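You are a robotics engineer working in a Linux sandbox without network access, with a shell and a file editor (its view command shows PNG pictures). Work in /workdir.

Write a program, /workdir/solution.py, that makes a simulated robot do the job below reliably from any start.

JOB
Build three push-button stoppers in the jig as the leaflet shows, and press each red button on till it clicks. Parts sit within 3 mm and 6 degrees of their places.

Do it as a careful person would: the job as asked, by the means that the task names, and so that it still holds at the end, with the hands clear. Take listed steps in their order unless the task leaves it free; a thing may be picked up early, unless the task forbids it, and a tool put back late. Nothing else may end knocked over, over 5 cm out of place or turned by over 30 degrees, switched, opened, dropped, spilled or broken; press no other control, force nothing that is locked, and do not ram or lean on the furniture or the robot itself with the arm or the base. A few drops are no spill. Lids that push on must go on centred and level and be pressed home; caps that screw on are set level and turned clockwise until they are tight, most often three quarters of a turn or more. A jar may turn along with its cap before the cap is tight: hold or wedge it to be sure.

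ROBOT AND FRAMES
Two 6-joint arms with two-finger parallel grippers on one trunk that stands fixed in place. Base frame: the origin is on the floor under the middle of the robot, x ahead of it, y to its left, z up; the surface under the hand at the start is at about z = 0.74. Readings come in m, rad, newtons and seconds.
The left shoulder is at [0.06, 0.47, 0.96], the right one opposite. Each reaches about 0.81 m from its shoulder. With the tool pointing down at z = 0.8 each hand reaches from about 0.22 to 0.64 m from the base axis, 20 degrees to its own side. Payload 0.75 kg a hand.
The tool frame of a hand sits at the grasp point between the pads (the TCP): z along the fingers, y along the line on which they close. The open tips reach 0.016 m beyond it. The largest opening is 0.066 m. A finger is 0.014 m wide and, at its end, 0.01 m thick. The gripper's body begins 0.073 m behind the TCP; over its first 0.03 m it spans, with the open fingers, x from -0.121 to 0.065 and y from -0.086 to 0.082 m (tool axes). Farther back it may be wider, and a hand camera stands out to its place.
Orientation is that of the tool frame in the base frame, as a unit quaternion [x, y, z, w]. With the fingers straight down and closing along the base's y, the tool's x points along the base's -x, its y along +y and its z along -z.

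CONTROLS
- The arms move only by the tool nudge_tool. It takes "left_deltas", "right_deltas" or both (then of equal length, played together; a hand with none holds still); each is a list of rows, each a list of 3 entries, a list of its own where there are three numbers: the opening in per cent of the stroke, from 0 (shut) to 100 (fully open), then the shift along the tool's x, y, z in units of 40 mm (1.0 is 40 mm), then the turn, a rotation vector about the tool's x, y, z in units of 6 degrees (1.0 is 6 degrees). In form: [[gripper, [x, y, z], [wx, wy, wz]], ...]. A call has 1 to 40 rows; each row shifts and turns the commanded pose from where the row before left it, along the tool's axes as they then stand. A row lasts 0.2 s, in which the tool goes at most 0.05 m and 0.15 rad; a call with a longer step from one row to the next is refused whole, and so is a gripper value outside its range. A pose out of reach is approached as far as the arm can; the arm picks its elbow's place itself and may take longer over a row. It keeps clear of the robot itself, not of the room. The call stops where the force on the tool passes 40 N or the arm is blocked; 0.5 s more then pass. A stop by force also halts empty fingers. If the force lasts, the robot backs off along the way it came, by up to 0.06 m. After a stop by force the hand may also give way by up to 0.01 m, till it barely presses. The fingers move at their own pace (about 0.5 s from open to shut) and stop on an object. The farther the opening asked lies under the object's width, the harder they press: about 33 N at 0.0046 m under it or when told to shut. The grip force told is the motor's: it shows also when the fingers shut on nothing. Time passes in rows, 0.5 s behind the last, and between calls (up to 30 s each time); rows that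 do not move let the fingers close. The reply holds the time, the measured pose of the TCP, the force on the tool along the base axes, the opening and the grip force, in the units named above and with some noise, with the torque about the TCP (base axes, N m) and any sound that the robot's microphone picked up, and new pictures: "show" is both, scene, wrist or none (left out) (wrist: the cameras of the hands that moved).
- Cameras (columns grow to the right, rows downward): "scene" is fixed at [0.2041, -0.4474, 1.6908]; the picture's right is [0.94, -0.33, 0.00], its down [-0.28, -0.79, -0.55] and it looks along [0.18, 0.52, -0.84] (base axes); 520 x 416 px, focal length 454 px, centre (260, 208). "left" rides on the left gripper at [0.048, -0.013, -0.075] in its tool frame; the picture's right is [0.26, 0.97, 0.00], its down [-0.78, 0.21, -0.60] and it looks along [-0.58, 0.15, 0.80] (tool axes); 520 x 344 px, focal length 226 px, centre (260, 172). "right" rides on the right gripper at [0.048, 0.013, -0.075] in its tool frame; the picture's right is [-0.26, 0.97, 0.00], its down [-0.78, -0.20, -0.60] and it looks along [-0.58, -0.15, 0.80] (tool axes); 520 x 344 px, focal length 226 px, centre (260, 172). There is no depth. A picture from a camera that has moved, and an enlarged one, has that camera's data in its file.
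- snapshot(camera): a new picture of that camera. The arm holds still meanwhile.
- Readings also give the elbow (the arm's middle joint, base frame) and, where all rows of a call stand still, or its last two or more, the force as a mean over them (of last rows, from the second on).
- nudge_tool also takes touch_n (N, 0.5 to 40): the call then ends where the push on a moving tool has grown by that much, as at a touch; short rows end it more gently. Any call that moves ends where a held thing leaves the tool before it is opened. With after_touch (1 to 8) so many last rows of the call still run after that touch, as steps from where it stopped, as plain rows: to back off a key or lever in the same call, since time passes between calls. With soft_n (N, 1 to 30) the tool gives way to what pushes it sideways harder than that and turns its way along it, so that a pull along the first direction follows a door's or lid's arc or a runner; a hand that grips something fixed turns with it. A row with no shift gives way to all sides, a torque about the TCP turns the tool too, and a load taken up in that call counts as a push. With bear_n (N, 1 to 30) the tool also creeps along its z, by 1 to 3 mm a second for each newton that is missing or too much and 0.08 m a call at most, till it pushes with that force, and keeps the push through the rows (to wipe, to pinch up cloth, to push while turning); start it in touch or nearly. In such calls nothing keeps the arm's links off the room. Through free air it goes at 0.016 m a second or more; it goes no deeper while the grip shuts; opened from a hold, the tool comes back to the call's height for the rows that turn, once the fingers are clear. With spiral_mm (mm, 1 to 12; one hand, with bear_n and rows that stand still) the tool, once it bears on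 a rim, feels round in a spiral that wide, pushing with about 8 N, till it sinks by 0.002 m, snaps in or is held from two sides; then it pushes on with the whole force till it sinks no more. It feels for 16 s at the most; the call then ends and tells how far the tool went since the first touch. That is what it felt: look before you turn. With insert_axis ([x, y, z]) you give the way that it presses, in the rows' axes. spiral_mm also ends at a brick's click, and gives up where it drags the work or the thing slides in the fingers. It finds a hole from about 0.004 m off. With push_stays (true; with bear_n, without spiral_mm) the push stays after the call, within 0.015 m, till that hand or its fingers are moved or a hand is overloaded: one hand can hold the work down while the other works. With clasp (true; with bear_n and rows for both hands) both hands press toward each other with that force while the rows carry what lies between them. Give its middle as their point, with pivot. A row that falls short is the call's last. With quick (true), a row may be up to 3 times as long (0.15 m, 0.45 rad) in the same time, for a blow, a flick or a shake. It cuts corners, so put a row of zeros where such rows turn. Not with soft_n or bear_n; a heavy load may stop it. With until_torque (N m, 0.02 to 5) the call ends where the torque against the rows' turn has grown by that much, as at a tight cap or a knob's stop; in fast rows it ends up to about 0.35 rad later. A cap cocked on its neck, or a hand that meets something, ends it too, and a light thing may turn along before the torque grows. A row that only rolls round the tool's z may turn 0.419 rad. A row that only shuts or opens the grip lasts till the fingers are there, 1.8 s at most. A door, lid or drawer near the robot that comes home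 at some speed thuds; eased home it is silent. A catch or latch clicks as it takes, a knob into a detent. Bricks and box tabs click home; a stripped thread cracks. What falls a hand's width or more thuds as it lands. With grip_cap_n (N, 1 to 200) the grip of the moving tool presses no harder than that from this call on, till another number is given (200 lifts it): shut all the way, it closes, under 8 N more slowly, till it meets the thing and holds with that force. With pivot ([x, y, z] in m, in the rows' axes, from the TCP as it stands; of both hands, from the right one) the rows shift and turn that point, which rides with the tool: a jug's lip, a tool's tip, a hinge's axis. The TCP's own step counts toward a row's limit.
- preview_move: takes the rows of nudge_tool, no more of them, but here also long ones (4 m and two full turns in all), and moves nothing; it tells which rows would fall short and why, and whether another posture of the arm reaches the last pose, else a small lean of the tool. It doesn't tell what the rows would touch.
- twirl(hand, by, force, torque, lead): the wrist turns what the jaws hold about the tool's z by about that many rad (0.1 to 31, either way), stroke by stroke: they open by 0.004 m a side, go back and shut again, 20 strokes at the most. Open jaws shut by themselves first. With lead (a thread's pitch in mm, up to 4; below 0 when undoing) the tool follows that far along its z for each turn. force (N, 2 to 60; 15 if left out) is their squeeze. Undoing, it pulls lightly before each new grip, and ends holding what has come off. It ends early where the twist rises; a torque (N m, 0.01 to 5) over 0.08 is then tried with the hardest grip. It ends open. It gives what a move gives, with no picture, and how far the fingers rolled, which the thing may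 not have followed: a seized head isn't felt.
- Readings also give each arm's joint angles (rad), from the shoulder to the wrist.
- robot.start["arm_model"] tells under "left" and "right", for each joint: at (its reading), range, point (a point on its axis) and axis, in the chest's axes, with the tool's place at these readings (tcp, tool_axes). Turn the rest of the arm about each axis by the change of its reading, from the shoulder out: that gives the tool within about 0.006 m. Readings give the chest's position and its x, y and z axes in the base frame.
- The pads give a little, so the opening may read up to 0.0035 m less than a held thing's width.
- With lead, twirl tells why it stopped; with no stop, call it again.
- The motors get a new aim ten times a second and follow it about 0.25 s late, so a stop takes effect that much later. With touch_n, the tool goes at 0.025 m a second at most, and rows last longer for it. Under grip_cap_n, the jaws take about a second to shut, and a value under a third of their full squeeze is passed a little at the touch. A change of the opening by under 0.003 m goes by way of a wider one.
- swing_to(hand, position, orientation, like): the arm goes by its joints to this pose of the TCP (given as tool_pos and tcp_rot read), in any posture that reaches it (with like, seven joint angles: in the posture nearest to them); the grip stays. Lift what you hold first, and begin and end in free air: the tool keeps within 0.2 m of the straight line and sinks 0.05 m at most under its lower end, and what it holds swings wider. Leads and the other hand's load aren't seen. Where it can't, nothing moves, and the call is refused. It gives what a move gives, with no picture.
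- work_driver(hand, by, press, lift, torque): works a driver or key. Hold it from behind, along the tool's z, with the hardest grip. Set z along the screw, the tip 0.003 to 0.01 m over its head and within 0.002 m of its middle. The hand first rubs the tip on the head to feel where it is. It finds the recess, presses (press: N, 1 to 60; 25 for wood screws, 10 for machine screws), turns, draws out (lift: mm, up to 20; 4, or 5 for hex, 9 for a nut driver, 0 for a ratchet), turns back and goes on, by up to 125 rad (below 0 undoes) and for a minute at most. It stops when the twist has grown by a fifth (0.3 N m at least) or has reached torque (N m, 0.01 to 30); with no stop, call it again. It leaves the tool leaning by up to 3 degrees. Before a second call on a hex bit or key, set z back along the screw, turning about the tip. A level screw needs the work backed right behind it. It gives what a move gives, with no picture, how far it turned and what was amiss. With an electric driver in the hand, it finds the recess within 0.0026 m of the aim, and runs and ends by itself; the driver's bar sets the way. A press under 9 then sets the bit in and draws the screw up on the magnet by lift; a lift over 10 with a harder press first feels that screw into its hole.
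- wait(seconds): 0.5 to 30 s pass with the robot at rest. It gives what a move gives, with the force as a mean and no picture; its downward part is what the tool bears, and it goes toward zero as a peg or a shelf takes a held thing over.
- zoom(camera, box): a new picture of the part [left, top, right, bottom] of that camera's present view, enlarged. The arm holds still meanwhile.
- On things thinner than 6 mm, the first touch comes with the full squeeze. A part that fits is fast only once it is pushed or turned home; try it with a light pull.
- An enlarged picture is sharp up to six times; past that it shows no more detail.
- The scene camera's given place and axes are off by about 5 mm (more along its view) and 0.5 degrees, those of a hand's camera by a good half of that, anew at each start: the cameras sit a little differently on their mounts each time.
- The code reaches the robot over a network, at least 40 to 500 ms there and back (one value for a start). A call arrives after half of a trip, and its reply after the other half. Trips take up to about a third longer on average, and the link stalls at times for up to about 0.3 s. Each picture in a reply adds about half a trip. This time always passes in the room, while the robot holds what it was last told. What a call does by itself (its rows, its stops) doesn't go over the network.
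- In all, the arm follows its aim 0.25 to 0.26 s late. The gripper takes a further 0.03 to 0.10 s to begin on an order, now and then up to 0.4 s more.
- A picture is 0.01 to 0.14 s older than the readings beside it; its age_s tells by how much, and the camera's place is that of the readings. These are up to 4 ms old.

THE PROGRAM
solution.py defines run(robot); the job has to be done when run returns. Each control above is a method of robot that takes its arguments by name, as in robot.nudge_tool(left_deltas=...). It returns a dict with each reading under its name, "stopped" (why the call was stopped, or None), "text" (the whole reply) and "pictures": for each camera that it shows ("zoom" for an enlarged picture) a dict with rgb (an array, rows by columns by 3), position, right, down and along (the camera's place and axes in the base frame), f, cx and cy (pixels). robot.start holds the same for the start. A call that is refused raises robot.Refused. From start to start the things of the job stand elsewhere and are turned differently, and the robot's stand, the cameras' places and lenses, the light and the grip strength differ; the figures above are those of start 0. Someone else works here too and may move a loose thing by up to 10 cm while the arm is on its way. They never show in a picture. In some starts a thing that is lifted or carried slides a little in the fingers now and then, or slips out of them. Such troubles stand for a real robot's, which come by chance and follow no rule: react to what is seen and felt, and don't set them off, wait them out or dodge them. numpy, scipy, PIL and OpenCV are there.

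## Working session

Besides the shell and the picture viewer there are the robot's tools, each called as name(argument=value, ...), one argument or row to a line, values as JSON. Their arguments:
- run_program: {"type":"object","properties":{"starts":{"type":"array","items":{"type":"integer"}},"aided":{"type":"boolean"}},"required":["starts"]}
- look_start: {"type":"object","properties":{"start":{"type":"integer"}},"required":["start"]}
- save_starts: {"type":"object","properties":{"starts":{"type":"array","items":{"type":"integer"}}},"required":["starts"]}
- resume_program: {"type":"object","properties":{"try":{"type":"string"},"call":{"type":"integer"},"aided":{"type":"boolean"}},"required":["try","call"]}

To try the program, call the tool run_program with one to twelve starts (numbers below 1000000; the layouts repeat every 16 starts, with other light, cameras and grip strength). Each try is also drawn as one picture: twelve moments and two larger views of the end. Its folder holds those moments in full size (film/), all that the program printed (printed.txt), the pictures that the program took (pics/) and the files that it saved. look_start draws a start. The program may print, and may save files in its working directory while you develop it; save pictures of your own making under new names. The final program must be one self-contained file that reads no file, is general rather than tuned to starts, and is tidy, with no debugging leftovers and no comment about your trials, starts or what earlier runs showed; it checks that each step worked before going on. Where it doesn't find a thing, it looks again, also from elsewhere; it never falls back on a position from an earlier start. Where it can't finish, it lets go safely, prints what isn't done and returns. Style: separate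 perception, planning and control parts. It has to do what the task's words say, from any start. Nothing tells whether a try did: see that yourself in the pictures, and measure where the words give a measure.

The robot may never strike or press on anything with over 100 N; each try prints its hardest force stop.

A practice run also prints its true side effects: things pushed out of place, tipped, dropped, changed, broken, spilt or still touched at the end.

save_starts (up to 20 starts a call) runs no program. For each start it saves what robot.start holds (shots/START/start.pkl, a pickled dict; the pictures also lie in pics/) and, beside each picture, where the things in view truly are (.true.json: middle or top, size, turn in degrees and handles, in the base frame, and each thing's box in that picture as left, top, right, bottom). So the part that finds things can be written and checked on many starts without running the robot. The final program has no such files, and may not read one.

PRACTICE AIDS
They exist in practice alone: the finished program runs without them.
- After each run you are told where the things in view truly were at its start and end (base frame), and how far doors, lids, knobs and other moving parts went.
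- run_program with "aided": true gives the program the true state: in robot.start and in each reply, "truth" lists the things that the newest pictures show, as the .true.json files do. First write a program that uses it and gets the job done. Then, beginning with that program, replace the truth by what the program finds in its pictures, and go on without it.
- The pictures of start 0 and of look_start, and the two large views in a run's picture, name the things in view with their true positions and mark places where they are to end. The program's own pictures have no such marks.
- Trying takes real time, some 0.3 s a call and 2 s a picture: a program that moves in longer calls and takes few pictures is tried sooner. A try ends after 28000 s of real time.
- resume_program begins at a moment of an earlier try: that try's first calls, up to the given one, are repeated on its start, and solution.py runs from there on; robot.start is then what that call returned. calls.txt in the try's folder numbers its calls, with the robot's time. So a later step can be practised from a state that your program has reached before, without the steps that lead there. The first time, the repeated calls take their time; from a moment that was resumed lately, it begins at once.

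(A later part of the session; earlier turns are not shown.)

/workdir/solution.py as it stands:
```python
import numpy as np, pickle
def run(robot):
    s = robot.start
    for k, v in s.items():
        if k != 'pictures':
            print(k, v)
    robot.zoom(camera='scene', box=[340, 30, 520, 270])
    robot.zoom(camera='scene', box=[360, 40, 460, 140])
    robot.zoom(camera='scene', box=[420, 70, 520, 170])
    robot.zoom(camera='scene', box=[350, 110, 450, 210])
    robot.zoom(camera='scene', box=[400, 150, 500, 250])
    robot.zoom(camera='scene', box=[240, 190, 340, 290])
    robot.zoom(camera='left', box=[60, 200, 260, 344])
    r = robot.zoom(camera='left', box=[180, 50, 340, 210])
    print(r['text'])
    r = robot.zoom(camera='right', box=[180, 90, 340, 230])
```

View /workdir/tmp/a.png

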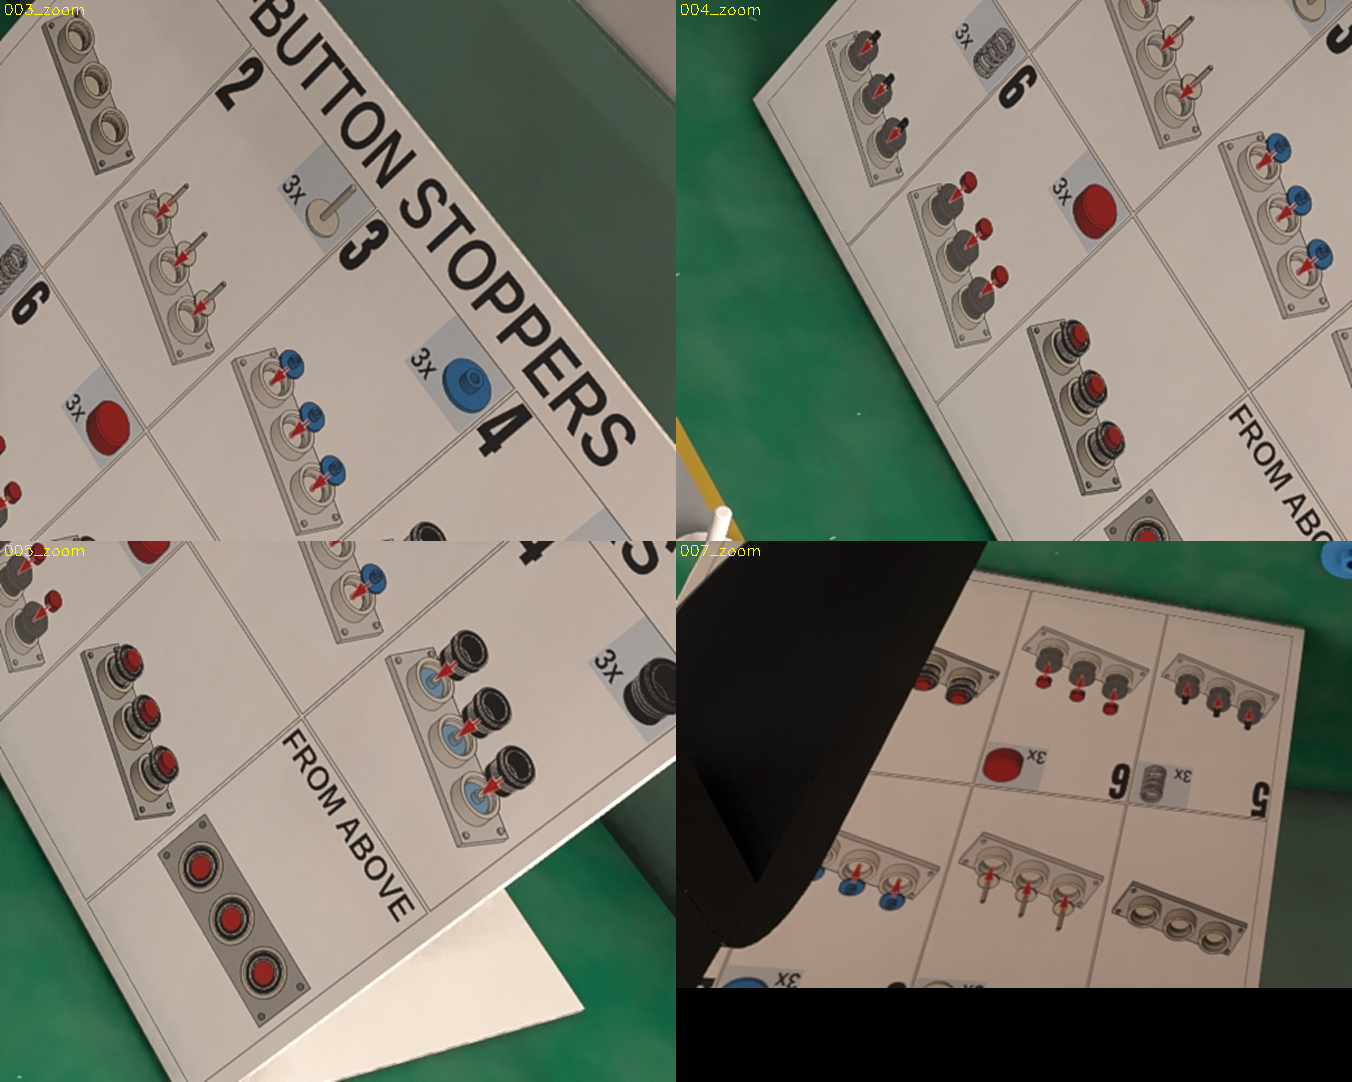

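View /workdir/tmp/b.png

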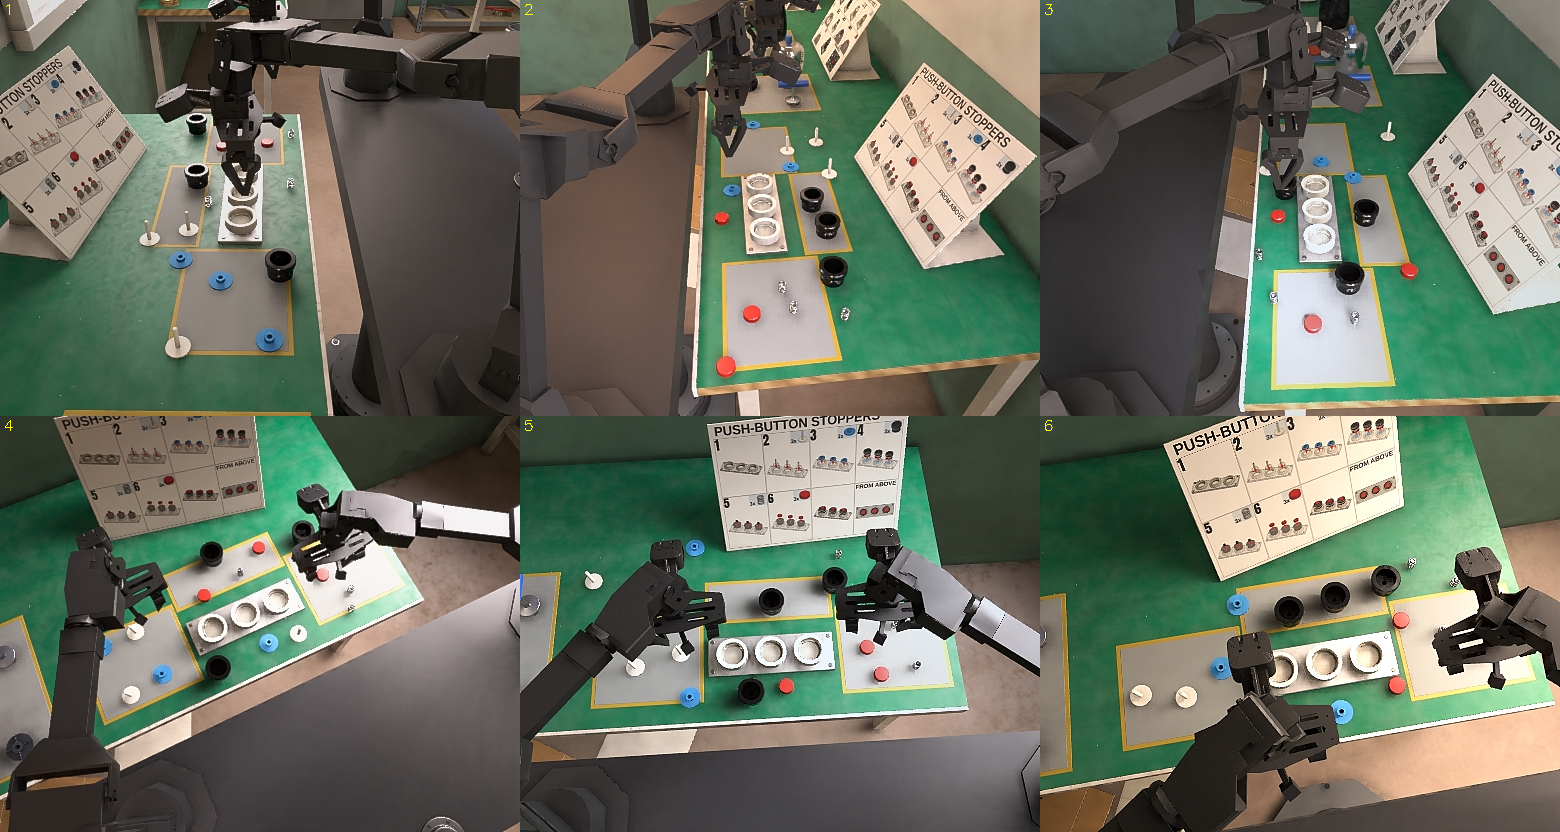

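View /workdir/tmp/c.png

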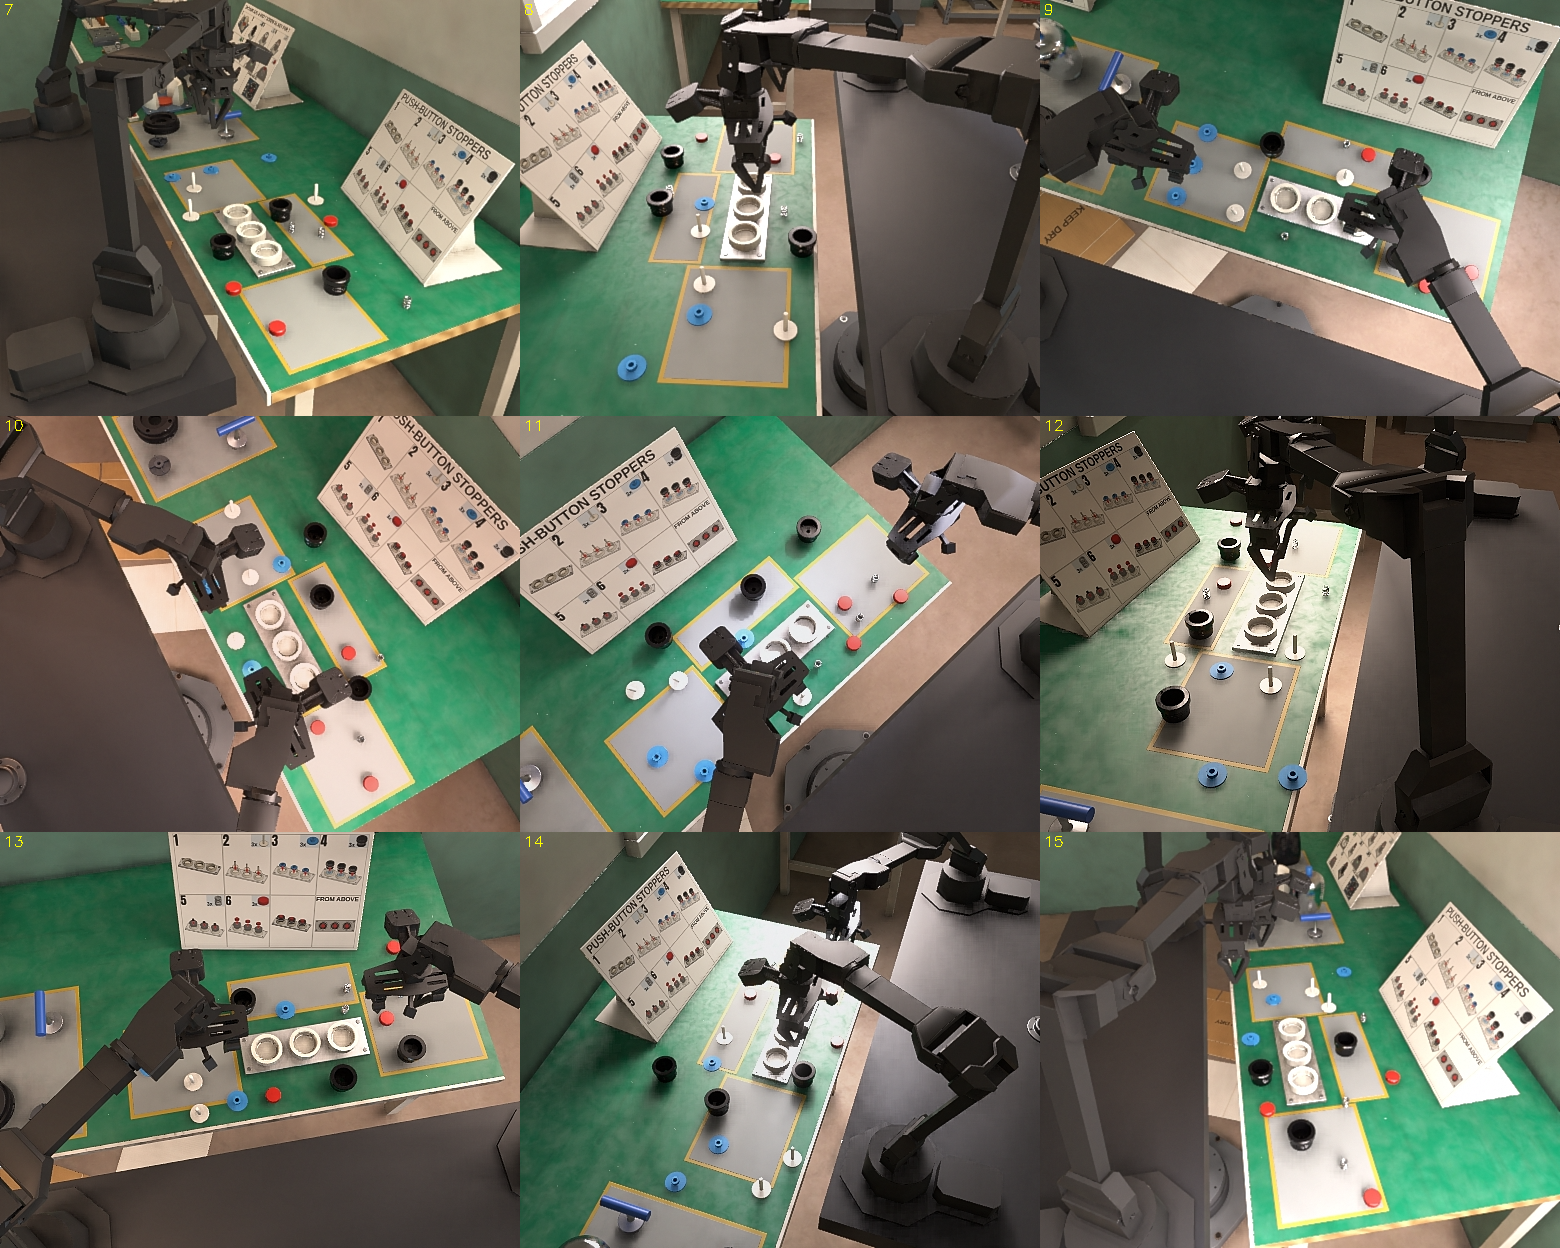

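```bash
cd /workdir; cat > tmp/tab.py <<'EOF'
import json, pickle, numpy as np, glob
np.set_printoptions(precision=3, suppress=True, linewidth=200)
allp={}
for s in range(16):
    st=pickle.load(open(f'shots/{s}/start.pkl','rb'))
    th={}
    for c in ['scene','left','right']:
        for t in json.load(open(f'shots/{s}/pics/000_{c}.true.json'))['things']:
            th[(t['name'],tuple(t['centre']))]=t
    print(s, len(th), 'L',st['left_tool_pos'],st['left_tcp_rot'],'R',st['right_tool_pos'],st['right_tcp_rot'], 'chest',st['chest position'])
    p=st['pictures']
    print('   scene',p['scene']['position'],p['scene']['f'],p['scene']['rgb'].shape,'left f',p['left']['f'],p['right']['f'],p['left']['rgb'].shape)
    for k,t in th.items(): allp.setdefault(k[0],[]).append(t['centre']+t['size']+t['foot_top_z'])
for k,v in allp.items():
    v=np.array(v); print(k,len(v),v.min(0),v.max(0))
print(st.keys())
print(st['pictures']['left'].keys())
import matplotlib
EOF
python3 tmp/tab.py; pip list 2>/dev/null
```

```text
0 15 L [0.3598, 0.2125, 1.0438] [0.002, 1.0, 0.006, -0.008] R [0.2796, -0.0666, 0.9566] [-0.003, 1.0, -0.01, -0.005] chest [-0.0002, 0.0001, 0.9602]
   scene [ 0.204 -0.447  1.691] 454.3 (416, 520, 3) left f 225.9 225.9 (344, 520, 3)
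1 16 L [0.3714, 0.1913, 0.9891] [0.002, 1.0, 0.007, -0.008] R [0.3262, -0.1344, 1.028] [-0.003, 1.0, -0.008, -0.007] chest [-0.0001, 0.0, 0.9601]
   scene [0.337 0.783 1.395] 477.9 (416, 520, 3) left f 225.9 225.9 (344, 520, 3)
2 15 L [0.3587, 0.2148, 1.0642] [0.001, 1.0, 0.006, -0.009] R [0.2826, -0.0584, 1.0442] [-0.004, 1.0, -0.008, -0.006] chest [0.0001, -0.0002, 0.9599]
   scene [ 0.292 -0.666  1.416] 418.6 (416, 520, 3) left f 225.9 225.9 (344, 520, 3)
3 15 L [0.3247, 0.1395, 0.9981] [0.002, 1.0, 0.008, -0.007] R [0.3169, -0.1558, 1.0486] [-0.004, 1.0, -0.008, -0.005] chest [0.0002, -0.0001, 0.9599]
   scene [ 0.335 -0.643  1.434] 415.9 (416, 520, 3) left f 225.9 225.9 (344, 520, 3)
4 16 L [0.4041, 0.3431, 0.9917] [0.001, 1.0, 0.003, -0.01] R [0.3506, -0.0242, 0.9548] [-0.003, 1.0, -0.011, -0.007] chest [0.0001, -0.0, 0.9601]
   scene [0.093 0.243 1.71 ] 416.0 (416, 520, 3) left f 225.9 225.9 (344, 520, 3)
5 14 L [0.3487, 0.2313, 1.0258] [0.001, 1.0, 0.007, -0.008] R [0.3411, -0.088, 1.0335] [-0.005, 1.0, -0.009, -0.008] chest [-0.0001, -0.0002, 0.96]
   scene [0.072 0.083 1.806] 495.6 (416, 520, 3) left f 225.9 225.9 (344, 520, 3)
6 15 L [0.2738, 0.0955, 1.0765] [0.002, 1.0, 0.01, -0.005] R [0.3605, -0.21, 1.0034] [-0.002, 1.0, -0.007, -0.009] chest [-0.0001, 0.0001, 0.96]
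   scene [0.224 0.066 1.732] 522.0 (416, 520, 3) left f 225.9 225.9 (344, 520, 3)
7 16 L [0.3477, 0.0617, 1.0064] [0.002, 1.0, 0.009, -0.007] R [0.3023, -0.1843, 1.0775] [-0.001, 1.0, -0.007, -0.006] chest [-0.0001, 0.0001, 0.9601]
   scene [-0.031 -1.167  1.515] 571.5 (416, 520, 3) left f 225.9 225.9 (344, 520, 3)
8 15 L [0.3504, 0.2274, 1.0042] [0.001, 1.0, 0.005, -0.008] R [0.3288, -0.1268, 0.9862] [-0.003, 1.0, -0.009, -0.007] chest [0.0001, -0.0002, 0.96]
   scene [0.288 0.797 1.422] 460.1 (416, 520, 3) left f 225.9 225.9 (344, 520, 3)
9 16 L [0.3619, 0.2091, 1.0416] [0.001, 1.0, 0.007, -0.009] R [0.381, -0.1689, 0.9848] [-0.003, 1.0, -0.008, -0.008] chest [0.0001, -0.0001, 0.96]
   scene [ 0.205 -0.08   1.791] 465.0 (416, 520, 3) left f 225.9 225.9 (344, 520, 3)
10 15 L [0.3279, 0.1311, 1.0] [0.002, 1.0, 0.009, -0.007] R [0.3199, -0.1488, 1.02] [-0.002, 1.0, -0.007, -0.006] chest [0.0001, 0.0, 0.96]
   scene [ 0.293 -0.153  1.777] 445.7 (416, 520, 3) left f 225.9 225.9 (344, 520, 3)
11 15 L [0.3507, 0.0334, 1.0105] [0.003, 1.0, 0.01, -0.007] R [0.3846, -0.3329, 1.0277] [-0.002, 1.0, -0.003, -0.009] chest [0.0001, -0.0001, 0.9598]
   scene [0.291 0.061 1.77 ] 465.4 (416, 520, 3) left f 225.9 225.9 (344, 520, 3)
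12 15 L [0.3331, 0.1171, 0.9862] [0.002, 1.0, 0.009, -0.006] R [0.3349, -0.1118, 1.0054] [-0.002, 1.0, -0.009, -0.007] chest [0.0002, -0.0001, 0.96]
   scene [0.149 0.799 1.442] 520.0 (416, 520, 3) left f 225.9 225.9 (344, 520, 3)
13 16 L [0.3222, 0.1469, 1.0393] [0.001, 1.0, 0.009, -0.007] R [0.3648, -0.2021, 0.9884] [-0.002, 1.0, -0.007, -0.008] chest [-0.0001, 0.0, 0.96]
   scene [0.067 0.095 1.789] 494.3 (416, 520, 3) left f 225.9 225.9 (344, 520, 3)
14 15 L [0.2995, 0.3478, 1.0472] [0.0, 1.0, 0.004, -0.008] R [0.2837, 0.0383, 0.9547] [-0.004, 1.0, -0.01, -0.005] chest [0.0, -0.0001, 0.96]
   scene [0.112 1.02  1.879] 571.5 (416, 520, 3) left f 225.9 225.9 (344, 520, 3)
15 15 L [0.3342, 0.1134, 0.9975] [0.003, 1.0, 0.009, -0.008] R [0.2715, -0.0987, 1.0575] [-0.003, 1.0, -0.01, -0.005] chest [-0.0, -0.0, 0.9601]
   scene [ 0.281 -0.744  1.512] 418.8 (416, 520, 3) left f 225.9 225.9 (344, 520, 3)
stopper valve 48 [ 0.268 -0.088  0.765  0.041  0.041  0.051  0.74   0.791] [0.613 0.548 0.765 0.041 0.041 0.051 0.74  0.791]
valve seal 47 [ 0.252 -0.035  0.746  0.045  0.043  0.012  0.74   0.751] [0.672 0.589 0.746 0.045 0.043 0.012 0.74  0.751]
stopper body 48 [ 0.272 -0.391  0.76   0.058  0.058  0.04   0.74   0.78 ] [0.64  0.389 0.76  0.058 0.058 0.04  0.74  0.78 ]
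button spring 48 [ 0.261 -0.496  0.751  0.016  0.015  0.022  0.74   0.762] [0.629 0.104 0.751 0.016 0.015 0.022 0.74  0.762]
push button 48 [ 0.243 -0.452  0.746  0.033  0.033  0.012  0.74   0.752] [0.603 0.21  0.746 0.033 0.033 0.012 0.74  0.752]
blue handled key 2 [0.54  0.495 0.779 0.1   0.054 0.079 0.74  0.818] [0.54  0.695 0.779 0.1   0.054 0.079 0.74  0.818]
ribbed pressure screw 2 [0.325 0.415 0.753 0.058 0.058 0.025 0.74  0.765] [0.375 0.515 0.753 0.058 0.058 0.025 0.74  0.765]
leaflet 1 [ 0.737 -0.043  0.873  0.42   0.193  0.265  0.74   1.005] [ 0.737 -0.043  0.873  0.42   0.193  0.265  0.74   1.005]
dict_keys(['stopped', 'text', 'clock', 'left_tool_pos', 'left_tcp_rot', 'left_force', 'left_torque', 'left_grip_width', 'left_gripper_force', 'left_joint angles', 'left_elbow', 'right_tool_pos', 'right_tcp_rot', 'right_force', 'right_torque', 'right_grip_width', 'right_gripper_force', 'right_joint angles', 'right_elbow', 'chest position', 'chest axes', 'pictures', 'arm_model'])
dict_keys(['position', 'right', 'down', 'along', 'f', 'cx', 'cy', 'age_s', 'rgb'])Traceback (most recent call last):
  File "/workdir/tmp/tab.py", line 18, in <module>
    import matplotlib
ModuleNotFoundError: No module named 'matplotlib'
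```

```bash
cd /workdir; cat > tmp/camerr.py <<'EOF'
import json, pickle, numpy as np, glob
from scipy.optimize import least_squares
from scipy.spatial.transform import Rotation as Rot
np.set_printoptions(precision=2, suppress=True, linewidth=200)
def pts(t):
    a=np.linspace(0,2*np.pi,72); c=np.array(t['centre']); n=t['name']
    rings={'stopper valve':[(.0205,0),(.0205,.003),(.004,.051)],'valve seal':[(.022,0),(.022,.003),(.008,.0115)],'stopper body':[(.025,0),(.029,.028),(.029,.04)],'button spring':[(.008,0),(.008,.022)],'push button':[(.0165,0),(.0165,.012)]}.get(n)
    if rings is None: return None
    return np.vstack([np.c_[c[0]+r*np.cos(a),c[1]+r*np.sin(a),0*a+.74+h] for r,h in rings])
for s in range(16):
    st=pickle.load(open(f'shots/{s}/start.pkl','rb'))
    for c in ['scene','left','right']:
        p=st['pictures'][c]; R=np.array([p['right'],p['down'],p['along']]).T; P=np.array(p['position'])
        T=[t for t in json.load(open(f'shots/{s}/pics/000_{c}.true.json'))['things'] if pts(t) is not None]
        def res(x):
            R2=Rot.from_rotvec(x[:3]).as_matrix()@R; r=[]
            for t in T:
                q=(pts(t)-P-x[3:])@R2; u=q[:,:2]/q[:,2:]*p['f']+[p['cx'],p['cy']]
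                r+=list(np.r_[u.min(0),u.max(0)]-t['box'])
            return np.r_[r,x[3:]*30]
        o=least_squares(res,np.zeros(6),loss='cauchy',f_scale=1.0)
        print(s,c,len(T),'rot deg',np.degrees(o.x[:3]),'pos mm',o.x[3:]*1e3,'med',np.median(np.abs(o.fun)).round(2), 'raw', np.median(np.abs(res(np.zeros(6)))).round(1))
EOF
python3 tmp/camerr.py; python3 -V; which gcc cc
```

```text
0 scene 15 rot deg [ 0.24  0.05 -0.1 ] pos mm [ 9.71  4.43 -2.63] med 0.26 raw 3.0
Python 3.13.15Traceback (most recent call last):
  File "/workdir/tmp/camerr.py", line 21, in <module>
    o=least_squares(res,np.zeros(6),loss='cauchy',f_scale=1.0)
    return func(*args, **kwargs)
    vector_fun = VectorFunction(
        fun_wrapped,
    ...<6 lines>...
        workers=workers
    )
    self._update_fun()
    ~~~~~~~~~~~~~~~~^^
    self.f = self.fun_wrapped(xp_copy(self.x))
             ~~~~~~~~~~~~~~~~^^^^^^^^^^^^^^^^^
    return np.atleast_1d(self.fun(x))
                         ~~~~~~~~^^^
    return self.f(x, *self.args, **self.kwargs)
           ~~~~~~^^^^^^^^^^^^^^^^^^^^^^^^^^^^^^
  File "/workdir/tmp/camerr.py", line 19, in res
    r+=list(np.r_[u.min(0),u.max(0)]-t['box'])
                                     ~^^^^^^^
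KeyError: 'box'
which: no gcc in (/usr/local/sbin:/usr/local/bin:/usr/sbin:/usr/bin:/sbin:/bin)
which: no cc in (/usr/local/sbin:/usr/local/bin:/usr/sbin:/usr/bin:/sbin:/bin)
```

```bash
cd /workdir; cat shots/0/pics/000_left.true.json | head -c 1500; sed -i "s/if pts(t) is not None\]/if pts(t) is not None and 'box' in t]/" tmp/camerr.py; echo; python3 tmp/camerr.py
```

```text
{"time_s": 0.0, "things": [{"name": "stopper valve", "centre": [0.337, 0.426, 0.765], "size": [0.041, 0.041, 0.051], "yaw": 36.0, "tilt": 0, "foot_top_z": [0.74, 0.791], "box": [374, 55, 406, 83]}, {"name": "valve seal", "centre": [0.517, 0.176, 0.746], "size": [0.045, 0.043, 0.012], "yaw": -111.0, "tilt": 0, "foot_top_z": [0.74, 0.751], "box": [201, 123, 226, 146]}, {"name": "stopper body", "centre": [0.41, 0.278, 0.76], "size": [0.058, 0.058, 0.04], "yaw": 9.0, "tilt": 0, "foot_top_z": [0.74, 0.78], "box": [268, 76, 306, 117]}, {"name": "button spring", "centre": [0.396, -0.154, 0.751], "size": [0.016, 0.015, 0.022], "yaw": -143.0, "tilt": 0, "foot_top_z": [0.74, 0.762]}, {"name": "stopper valve", "centre": [0.608, 0.211, 0.765], "size": [0.041, 0.041, 0.051], "yaw": -72.0, "tilt": 0, "foot_top_z": [0.74, 0.791], "box": [215, 169, 234, 194]}, {"name": "valve seal", "centre": [0.664, 0.324, 0.746], "size": [0.045, 0.043, 0.012], "yaw": 94.0, "tilt": 0, "foot_top_z": [0.74, 0.751], "box": [259, 197, 279, 212]}, {"name": "stopper body", "centre": [0.345, -0.078, 0.76], "size": [0.058, 0.058, 0.04], "yaw": -3.0, "tilt": 0, "foot_top_z": [0.74, 0.78]}, {"name": "button spring", "centre": [0.558, -0.066, 0.751], "size": [0.016, 0.015, 0.022], "yaw": 16.0, "tilt": 0, "foot_top_z": [0.74, 0.762]}, {"name": "stopper valve", "centre": [0.603, 0.054, 0.765], "size": [0.041, 0.041, 0.051], "yaw": 33.0, "tilt":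 0, "foot_top_z": [0.74, 0.791]}, {"name": "valve seal", "centre": [0.494, 0.
0 scene 15 rot deg [ 0.24  0.05 -0.1 ] pos mm [ 9.71  4.43 -2.63] med 0.26 raw 3.0
0 left 6 rot deg [0.56 0.58 0.06] pos mm [4.06 2.32 4.34] med 0.22 raw 2.0
0 right 9 rot deg [-0.33  2.33 -3.97] pos mm [5.82 1.27 5.1 ] med 0.36 raw 7.7
1 scene 14 rot deg [ 0.36 -0.18  0.41] pos mm [2.98 3.89 3.19] med 0.24 raw 4.3
1 left 8 rot deg [ 1.75 -0.13  1.36] pos mm [ 4.02 -0.74 -2.03] med 0.51 raw 7.0
1 right 8 rot deg [-0.86  1.83 -1.38] pos mm [ 2.42 -2.32  4.68] med 0.24 raw 7.8
2 scene 15 rot deg [-0.18 -0.27  0.17] pos mm [3.56 1.05 1.86] med 0.25 raw 0.9
2 left 8 rot deg [ 3.02 -3.56  4.57] pos mm [-2.07 -9.32 -8.23] med 0.3 raw 12.6
2 right 11 rot deg [0.76 0.34 0.45] pos mm [ 1.24 -1.51 -2.81] med 0.34 raw 2.7
3 scene 13 rot deg [-0.93  0.1   0.4 ] pos mm [-1.51  0.02 -0.72] med 0.32 raw 3.7
3 left 10 rot deg [ 3.35 -2.33 -2.44] pos mm [ 1.42 -1.11 -6.68] med 0.63 raw 10.1
3 right 8 rot deg [-0.12  1.67  2.91] pos mm [ 6.49 -8.32  7.12] med 0.36 raw 2.5
4 scene 15 rot deg [-0.1  -0.03  0.17] pos mm [ 1.43 -0.44 -1.29] med 0.18 raw 0.5
4 left 7 rot deg [-1.89  2.14  1.63] pos mm [6.46 2.61 1.74] med 0.21 raw 3.4
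4 right 8 rot deg [2.16 0.65 0.02] pos mm [-5.66 -0.97  4.22] med 0.34 raw 6.6
5 scene 14 rot deg [ 0.19  0.6  -0.14] pos mm [ 5.05  2.46 10.65] med 0.31 raw 1.7
5 left 6 rot deg [-2.33  0.7   4.72] pos mm [ 4.37  1.38 -0.08] med 0.17 raw 7.0
5 right 7 rot deg [-1.82 -0.99 -2.13] pos mm [-4.58  4.12 -1.98] med 0.44 raw 4.4
6 scene 13 rot deg [ 0.56  0.14 -0.11] pos mm [-0.4  -2.29  2.93] med 0.27 raw 2.5
6 left 10 rot deg [-0.89  1.87  2.09] pos mm [5.75 2.9  3.67] med 0.34 raw 3.7
6 right 8 rot deg [-0.85 -1.58  4.01] pos mm [  1.29 -10.03  -0.19] med 0.29 raw 5.5
7 scene 15 rot deg [-0.09  0.21 -0.41] pos mm [ 2.78  3.34 -2.35] med 0.3 raw 2.2
7 left 7 rot deg [-2.19 -1.1  -1.8 ] pos mm [-9.75  4.48 -0.4 ] med 0.36 raw 6.2
7 right 12 rot deg [ 2.55  2.74 -3.11] pos mm [-2.01  1.59  7.07] med 0.3 raw 7.4
8 scene 14 rot deg [ 0.1  -0.04 -0.26] pos mm [ 1.07 -4.87  2.84] med 0.32 raw 1.3
8 left 4 rot deg [-0.78  0.7   1.15] pos mm [3.52 2.95 1.39] med 0.11 raw 1.3
8 right 7 rot deg [ 1.45  1.07 -1.25] pos mm [2.58 0.27 5.46] med 0.27 raw 2.2
9 scene 14 rot deg [ 0.07 -0.02  0.16] pos mm [ 8.21 -3.26 -7.6 ] med 0.25 raw 2.0
9 left 8 rot deg [-1.46  3.48  1.16] pos mm [6.24 2.3  0.87] med 0.34 raw 8.7
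9 right 10 rot deg [-0.09  0.24 -1.62] pos mm [0.43 6.23 1.89] med 0.41 raw 1.5
10 scene 14 rot deg [ 0.37 -0.06  0.35] pos mm [-0.36 -7.44  4.35] med 0.33 raw 0.6
10 left 9 rot deg [-0.54 -2.22 -2.82] pos mm [-9.68  0.27 -3.14] med 0.31 raw 5.5
10 right 10 rot deg [-2.32  0.2  -0.26] pos mm [0.68 2.71 4.78] med 0.31 raw 4.1
11 scene 15 rot deg [-0.72 -0.18 -0.09] pos mm [ 0.75 11.18 -3.61] med 0.29 raw 0.9
11 left 12 rot deg [-2.21  3.93 -0.8 ] pos mm [ 3.35 10.    4.02] med 0.31 raw 13.1
11 right 7 rot deg [0.47 0.86 0.4 ] pos mm [ 2.5  -0.16  7.65] med 0.31 raw 2.3
12 scene 15 rot deg [-0.43  0.18 -0.32] pos mm [-4.33 -3.27  6.39] med 0.3 raw 6.3
12 left 8 rot deg [-0.22 -1.88  0.83] pos mm [-0.53  1.66  0.04] med 0.28 raw 4.1
12 right 9 rot deg [ 1.38  0.11 -3.31] pos mm [-3.62  1.74  2.05] med 0.42 raw 4.2
13 scene 13 rot deg [0.29 0.62 0.51] pos mm [-1.08 -2.19  9.93] med 0.28 raw 2.6
13 left 9 rot deg [-0.76 -0.31 -1.6 ] pos mm [-0.67  0.72  4.65] med 0.29 raw 3.4
13 right 9 rot deg [ 0.93  0.77 -1.16] pos mm [2.01 1.54 0.69] med 0.34 raw 2.7
14 scene 12 rot deg [ 0.21 -0.1  -0.19] pos mm [ 0.54 -3.45 -3.35] med 0.24 raw 0.5
14 left 7 rot deg [ 0.76 -1.97 -0.29] pos mm [ 1.41  4.85 -3.72] med 0.23 raw 6.5
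14 right 8 rot deg [-0.63  4.58 -0.4 ] pos mm [ 8.54 -5.39  2.69] med 0.36 raw 10.1
15 scene 15 rot deg [-0.23 -0.37  0.1 ] pos mm [-2.76  0.36  1.16] med 0.2 raw 0.7
15 left 8 rot deg [-0.62  0.94  1.71] pos mm [-2.28 -8.86  1.18] med 0.29 raw 4.0
15 right 10 rot deg [ 1.25  1.52 -1.86] pos mm [-1.81  4.03  2.08] med 0.16 raw 4.5
```

```bash
cd /workdir; mkdir -p dev; cat > dev/base0.py <<'EOF'
import numpy as np, pickle, cv2
from scipy.spatial.transform import Rotation as Rot
np.set_printoptions(precision=4, suppress=True, linewidth=200)
DOWN=np.array([[-1.,0,0],[0,1,0],[0,0,-1]])
class Log:
    def __init__(s, robot):
        s.r=robot; s.start=robot.start; s.Refused=robot.Refused; s.items=[('start',{},s.strip(robot.start))]; s.last=robot.start
    def strip(s,r):
        d={k:v for k,v in r.items() if k!='pictures'}
        d['pictures']={c:{k:v for k,v in p.items() if k!='rgb'} for c,p in (r.get('pictures') or {}).items()}
        return d
    def __getattr__(s,n):
        def f(**kw):
            r=getattr(s.r,n)(**kw); s.items.append((n,kw,s.strip(r)))
            if 'left_tool_pos' in r: s.last=r
            return r
        return f
    def save(s): pickle.dump(s.items,open('log.pkl','wb'))
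class Arm:
    def __init__(s,rb,side):
        s.rb=rb; s.side=side; s.p,s.R=s.read(); s.g=100
    def read(s):
        r=s.rb.last
        return np.array(r[s.side+'_tool_pos']),Rot.from_quat(r[s.side+'_tcp_rot']).as_matrix()
    def get(s,k): return np.array(s.rb.last[s.side+'_'+k])
    def rows(s,p,R,step=0.04,n=None):
        rv=Rot.from_matrix(s.R.T@R).as_rotvec()
        n=n or max(1,int(np.ceil(max(np.linalg.norm(p-s.p)/step,np.linalg.norm(rv)/0.12))))
        d=(p-s.p)/n; out=[]; Rk=s.R
        for k in range(n):
            out.append([s.g,list(Rk.T@d/0.04),list(rv/n/np.radians(6))]); Rk=Rk@Rot.from_rotvec(rv/n).as_matrix()
        s.p=np.array(p,float); s.R=R
        return out
    def go(s,p,R=None,step=0.04,hold=0,n=None,**kw):
        rows=s.rows(np.array(p,float),s.R if R is None else R,step,n)+[[s.g,[0,0,0],[0,0,0]]]*hold
        return s.rb.nudge_tool(**{s.side+'_deltas':rows},**kw)
    def rep(s,tag=''):
        p,R=s.read()
        print(tag,'t',s.rb.last['clock'],'cmd',s.p,'err mm',((p-s.p)*1e3).round(1),'rot',np.degrees(Rot.from_matrix(R@s.R.T).as_rotvec()).round(2),'F',s.get('force'),'w',s.get('grip_width'),s.get('gripper_force'),s.rb.last['stopped'] or '')
EOF
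cat dev/base0.py > solution.py; cat >> solution.py <<'EOF'
def run(robot):
    rb=Log(robot)
    try: main(rb)
    finally: rb.save()
def main(rb):
    a=Arm(rb,'right'); l=Arm(rb,'left')
    a.rep('start')
    for i in range(3):
        r=a.go(a.p); a.rep('zero')
    print(r['text'][:1500])
    a.go([.40,-.12,.90],DOWN); a.rep('big')
    for i in range(2):
        a.go(a.p); a.rep('zero')
    for ax in range(3):
        for sg in (1,-1):
            for i in range(8):
                d=np.zeros(3); d[ax]=sg*.001
                a.go(a.p+d); a.rep('step %d %d'%(ax,sg))
    for g in (100,75,50,25,10,0):
        a.g=g; a.go(a.p,hold=2,show='wrist'); a.rep('grip %d'%g)
    rb.zoom(camera='right',box=[200,90,360,196])
    a.g=100
    a.go([.396,-.154,.83]); a.rep(); rb.snapshot(camera='right')
    rb.zoom(camera='right',box=[200,60,360,166])
    a.go([.345,-.078,.83]); a.rep(); rb.snapshot(camera='right')
    rb.zoom(camera='right',box=[180,50,380,182])
    a.go([.44,-.03,.83]); a.rep(); rb.snapshot(camera='right')
    r=rb.zoom(camera='right',box=[180,50,380,182])
    print(r.keys(), r['text'])
EOF
```

```text
(no output)
```

run_program(
  starts=[0],
)

```text
start 0: the program ran to its end; ended at 61 s after 70 calls; force stops 0; side effects: none; picture: runs/003_start0/film.png
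truly, at the start (base frame, m): stopper valve middle [0.337, 0.426, 0.765], turned 36.0 degrees; valve seal middle [0.517, 0.176, 0.746], turned -111.0 degrees; stopper body middle [0.41, 0.278, 0.76], turned 9.0 degrees; button spring middle [0.396, -0.154, 0.751], turned -143.0 degrees; stopper valve middle [0.608, 0.211, 0.765], turned -72.0 degrees; valve seal middle [0.664, 0.324, 0.746], turned 94.0 degrees; stopper body middle [0.345, -0.078, 0.76], turned -3.0 degrees; button spring middle [0.558, -0.066, 0.751], turned 16.0 degrees; stopper valve middle [0.603, 0.054, 0.765], turned 33.0 degrees; valve seal middle [0.494, 0.297, 0.746], turned -173.0 degrees; stopper body middle [0.623, -0.222, 0.76], turned 177.0 degrees; button spring middle [0.394, -0.239, 0.751], turned -16.0 degrees; push button middle [0.351, -0.161, 0.746], turned -99.0 degrees; push button middle [0.461, -0.225, 0.746], turned 172.0 degrees; push button middle [0.474, -0.301, 0.746], turned -73.0 degrees
truly, at the end (base frame, m): stopper valve middle [0.337, 0.426, 0.765], turned 36.0 degrees; valve seal middle [0.517, 0.176, 0.746], turned -111.0 degrees; stopper body middle [0.41, 0.278, 0.76], turned 9.0 degrees; button spring middle [0.396, -0.154, 0.751], turned -143.0 degrees; stopper valve middle [0.608, 0.211, 0.765], turned -72.0 degrees; valve seal middle [0.664, 0.324, 0.746], turned 94.0 degrees; stopper body middle [0.345, -0.078, 0.76], turned -3.0 degrees; button spring middle [0.558, -0.066, 0.751], turned 16.0 degrees; stopper valve middle [0.603, 0.054, 0.765], turned 33.0 degrees; valve seal middle [0.494, 0.297, 0.746], turned -173.0 degrees; stopper body middle [0.623, -0.222, 0.76], turned 177.0 degrees; button spring middle [0.394, -0.239, 0.751], turned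 -16.0 degrees; push button middle [0.351, -0.161, 0.746], turned -99.0 degrees; push button middle [0.461, -0.225, 0.746], turned 172.0 degrees; push button middle [0.474, -0.301, 0.746], turned -73.0 degrees; leaflet middle [0.834, 0.094, 0.873], turned -93.0 degrees
 [-3.1  0.6 -9. ] rot [-0.34  1.03  0.  ] F [ 1.1  2.2 -3.6] w 0.0658 0.0 
step 2 1 t 39.0 cmd [ 0.4   -0.12   0.907] err mm [ -3.2   0.6 -10.1] rot [-0.46  1.15  0.  ] F [ 3.1  4.5 -4.9] w 0.0658 0.0 
step 2 1 t 39.8 cmd [ 0.4   -0.12   0.908] err mm [ -3.6  -0.1 -10.7] rot [-0.57  1.15 -0.11] F [ 0.  -0.5 -4.9] w 0.0658 0.0 
step 2 -1 t 40.7 cmd [ 0.4   -0.12   0.907] err mm [-3.1  0.3 -9.4] rot [-0.46  1.15 -0.11] F [ 4.1  5.2 -2.6] w 0.0658 0.1 
step 2 -1 t 41.5 cmd [ 0.4   -0.12   0.906] err mm [-3.   0.7 -8.3] rot [-0.34  1.03 -0.11] F [ 1.7  2.4 -2.6] w 0.0658 0.1 
step 2 -1 t 42.4 cmd [ 0.4   -0.12   0.905] err mm [-2.4  0.8 -7.2] rot [-0.34  0.92 -0.11] F [ 4.8  6.1 -2.1] w 0.0658 0.1 
step 2 -1 t 43.2 cmd [ 0.4   -0.12   0.904] err mm [-1.9  1.3 -6.1] rot [-0.11  0.69 -0.11] F [ 8.2  9.5 -0.6] w 0.0658 0.1 
step 2 -1 t 44.1 cmd [ 0.4   -0.12   0.903] err mm [-2.   1.5 -4.9] rot [-0.11  0.69 -0.11] F [ 6.3  6.1 -0.4] w 0.0658 0.1 
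step 2 -1 t 44.9 cmd [ 0.4   -0.12   0.902] err mm [-1.7  1.7 -4.3] rot [ 0.    0.57 -0.11] F [ 7.3  8.1 -0.7] w 0.0658 0.1 
step 2 -1 t 45.8 cmd [ 0.4   -0.12   0.901] err mm [-1.7  1.6 -3.3] rot [ 0.    0.57 -0.11] F [ 6.4  7.7 -0.1] w 0.0658 0.2 
step 2 -1 t 46.6 cmd [ 0.4  -0.12  0.9 ] err mm [-1.  2. -3.] rot [ 0.23  0.46 -0.11] F [7.9 7.3 1.1] w 0.0658 0.2 
grip 100 t 47.9 cmd [ 0.4  -0.12  0.9 ] err mm [-1.   1.9 -3.1] rot [ 0.23  0.46 -0.11] F [6.7 8.  0.5] w 0.0658 0.0 
grip 75 t 49.2 cmd [ 0.4  -0.12  0.9 ] err mm [-1.2  1.9 -3.1] rot [ 0.23  0.46 -0.11] F [5.2 5.8 0.4] w 0.05 0.1 
grip 50 t 50.7 cmd [ 0.4  -0.12  0.9 ] err mm [-1.4  1.9 -3.1] rot [ 0.34  0.46 -0.11] F [ 3.6  4.4 -0.9] w 0.0331 0.1 
grip 25 t 52.3 cmd [ 0.4  -0.12  0.9 ] err mm [-0.6  1.7 -3.1] rot [0.23 0.34 0.  ] F [6.5 7.5 1.5] w 0.017 0.1 
grip 10 t 53.8 cmd [ 0.4  -0.12  0.9 ] err mm [-2.1  0.4 -2.9] rot [-0.23  0.69  0.  ] F [-2.4 -2.2 -1.5] w 0.0056 0.0 
grip 0 t 55.3 cmd [ 0.4  -0.12  0.9 ] err mm [-1.4  1.5 -2.7] rot [0.11 0.46 0.  ] F [ 1.7  4.3 -1.1] w 0.0001 26.1 
 t 56.6 cmd [ 0.396 -0.154  0.83 ] err mm [0.8 4.8 7.2] rot [ 1.03 -0.11 -0.34] F [1.  2.6 2.4] w 0.0658 0.2 
 t 58.6 cmd [ 0.345 -0.078  0.83 ] err mm [-1.6 -1.7  0.6] rot [0.34 0.34 0.11] F [-7.4 -9.6  1.1] w 0.0658 0.1 
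 t 60.3 cmd [ 0.44 -0.03  0.83] err mm [-1.   2.1  1. ] rot [ 0.23  0.46 -0.34] F [-14.  -15.8   1.2] w 0.0658 0.0 
dict_keys(['stopped', 'text', '2.60 times; it has an f, cx and cy of its own', 'pictures']) 2.60 times; it has an f, cx and cy of its own
```

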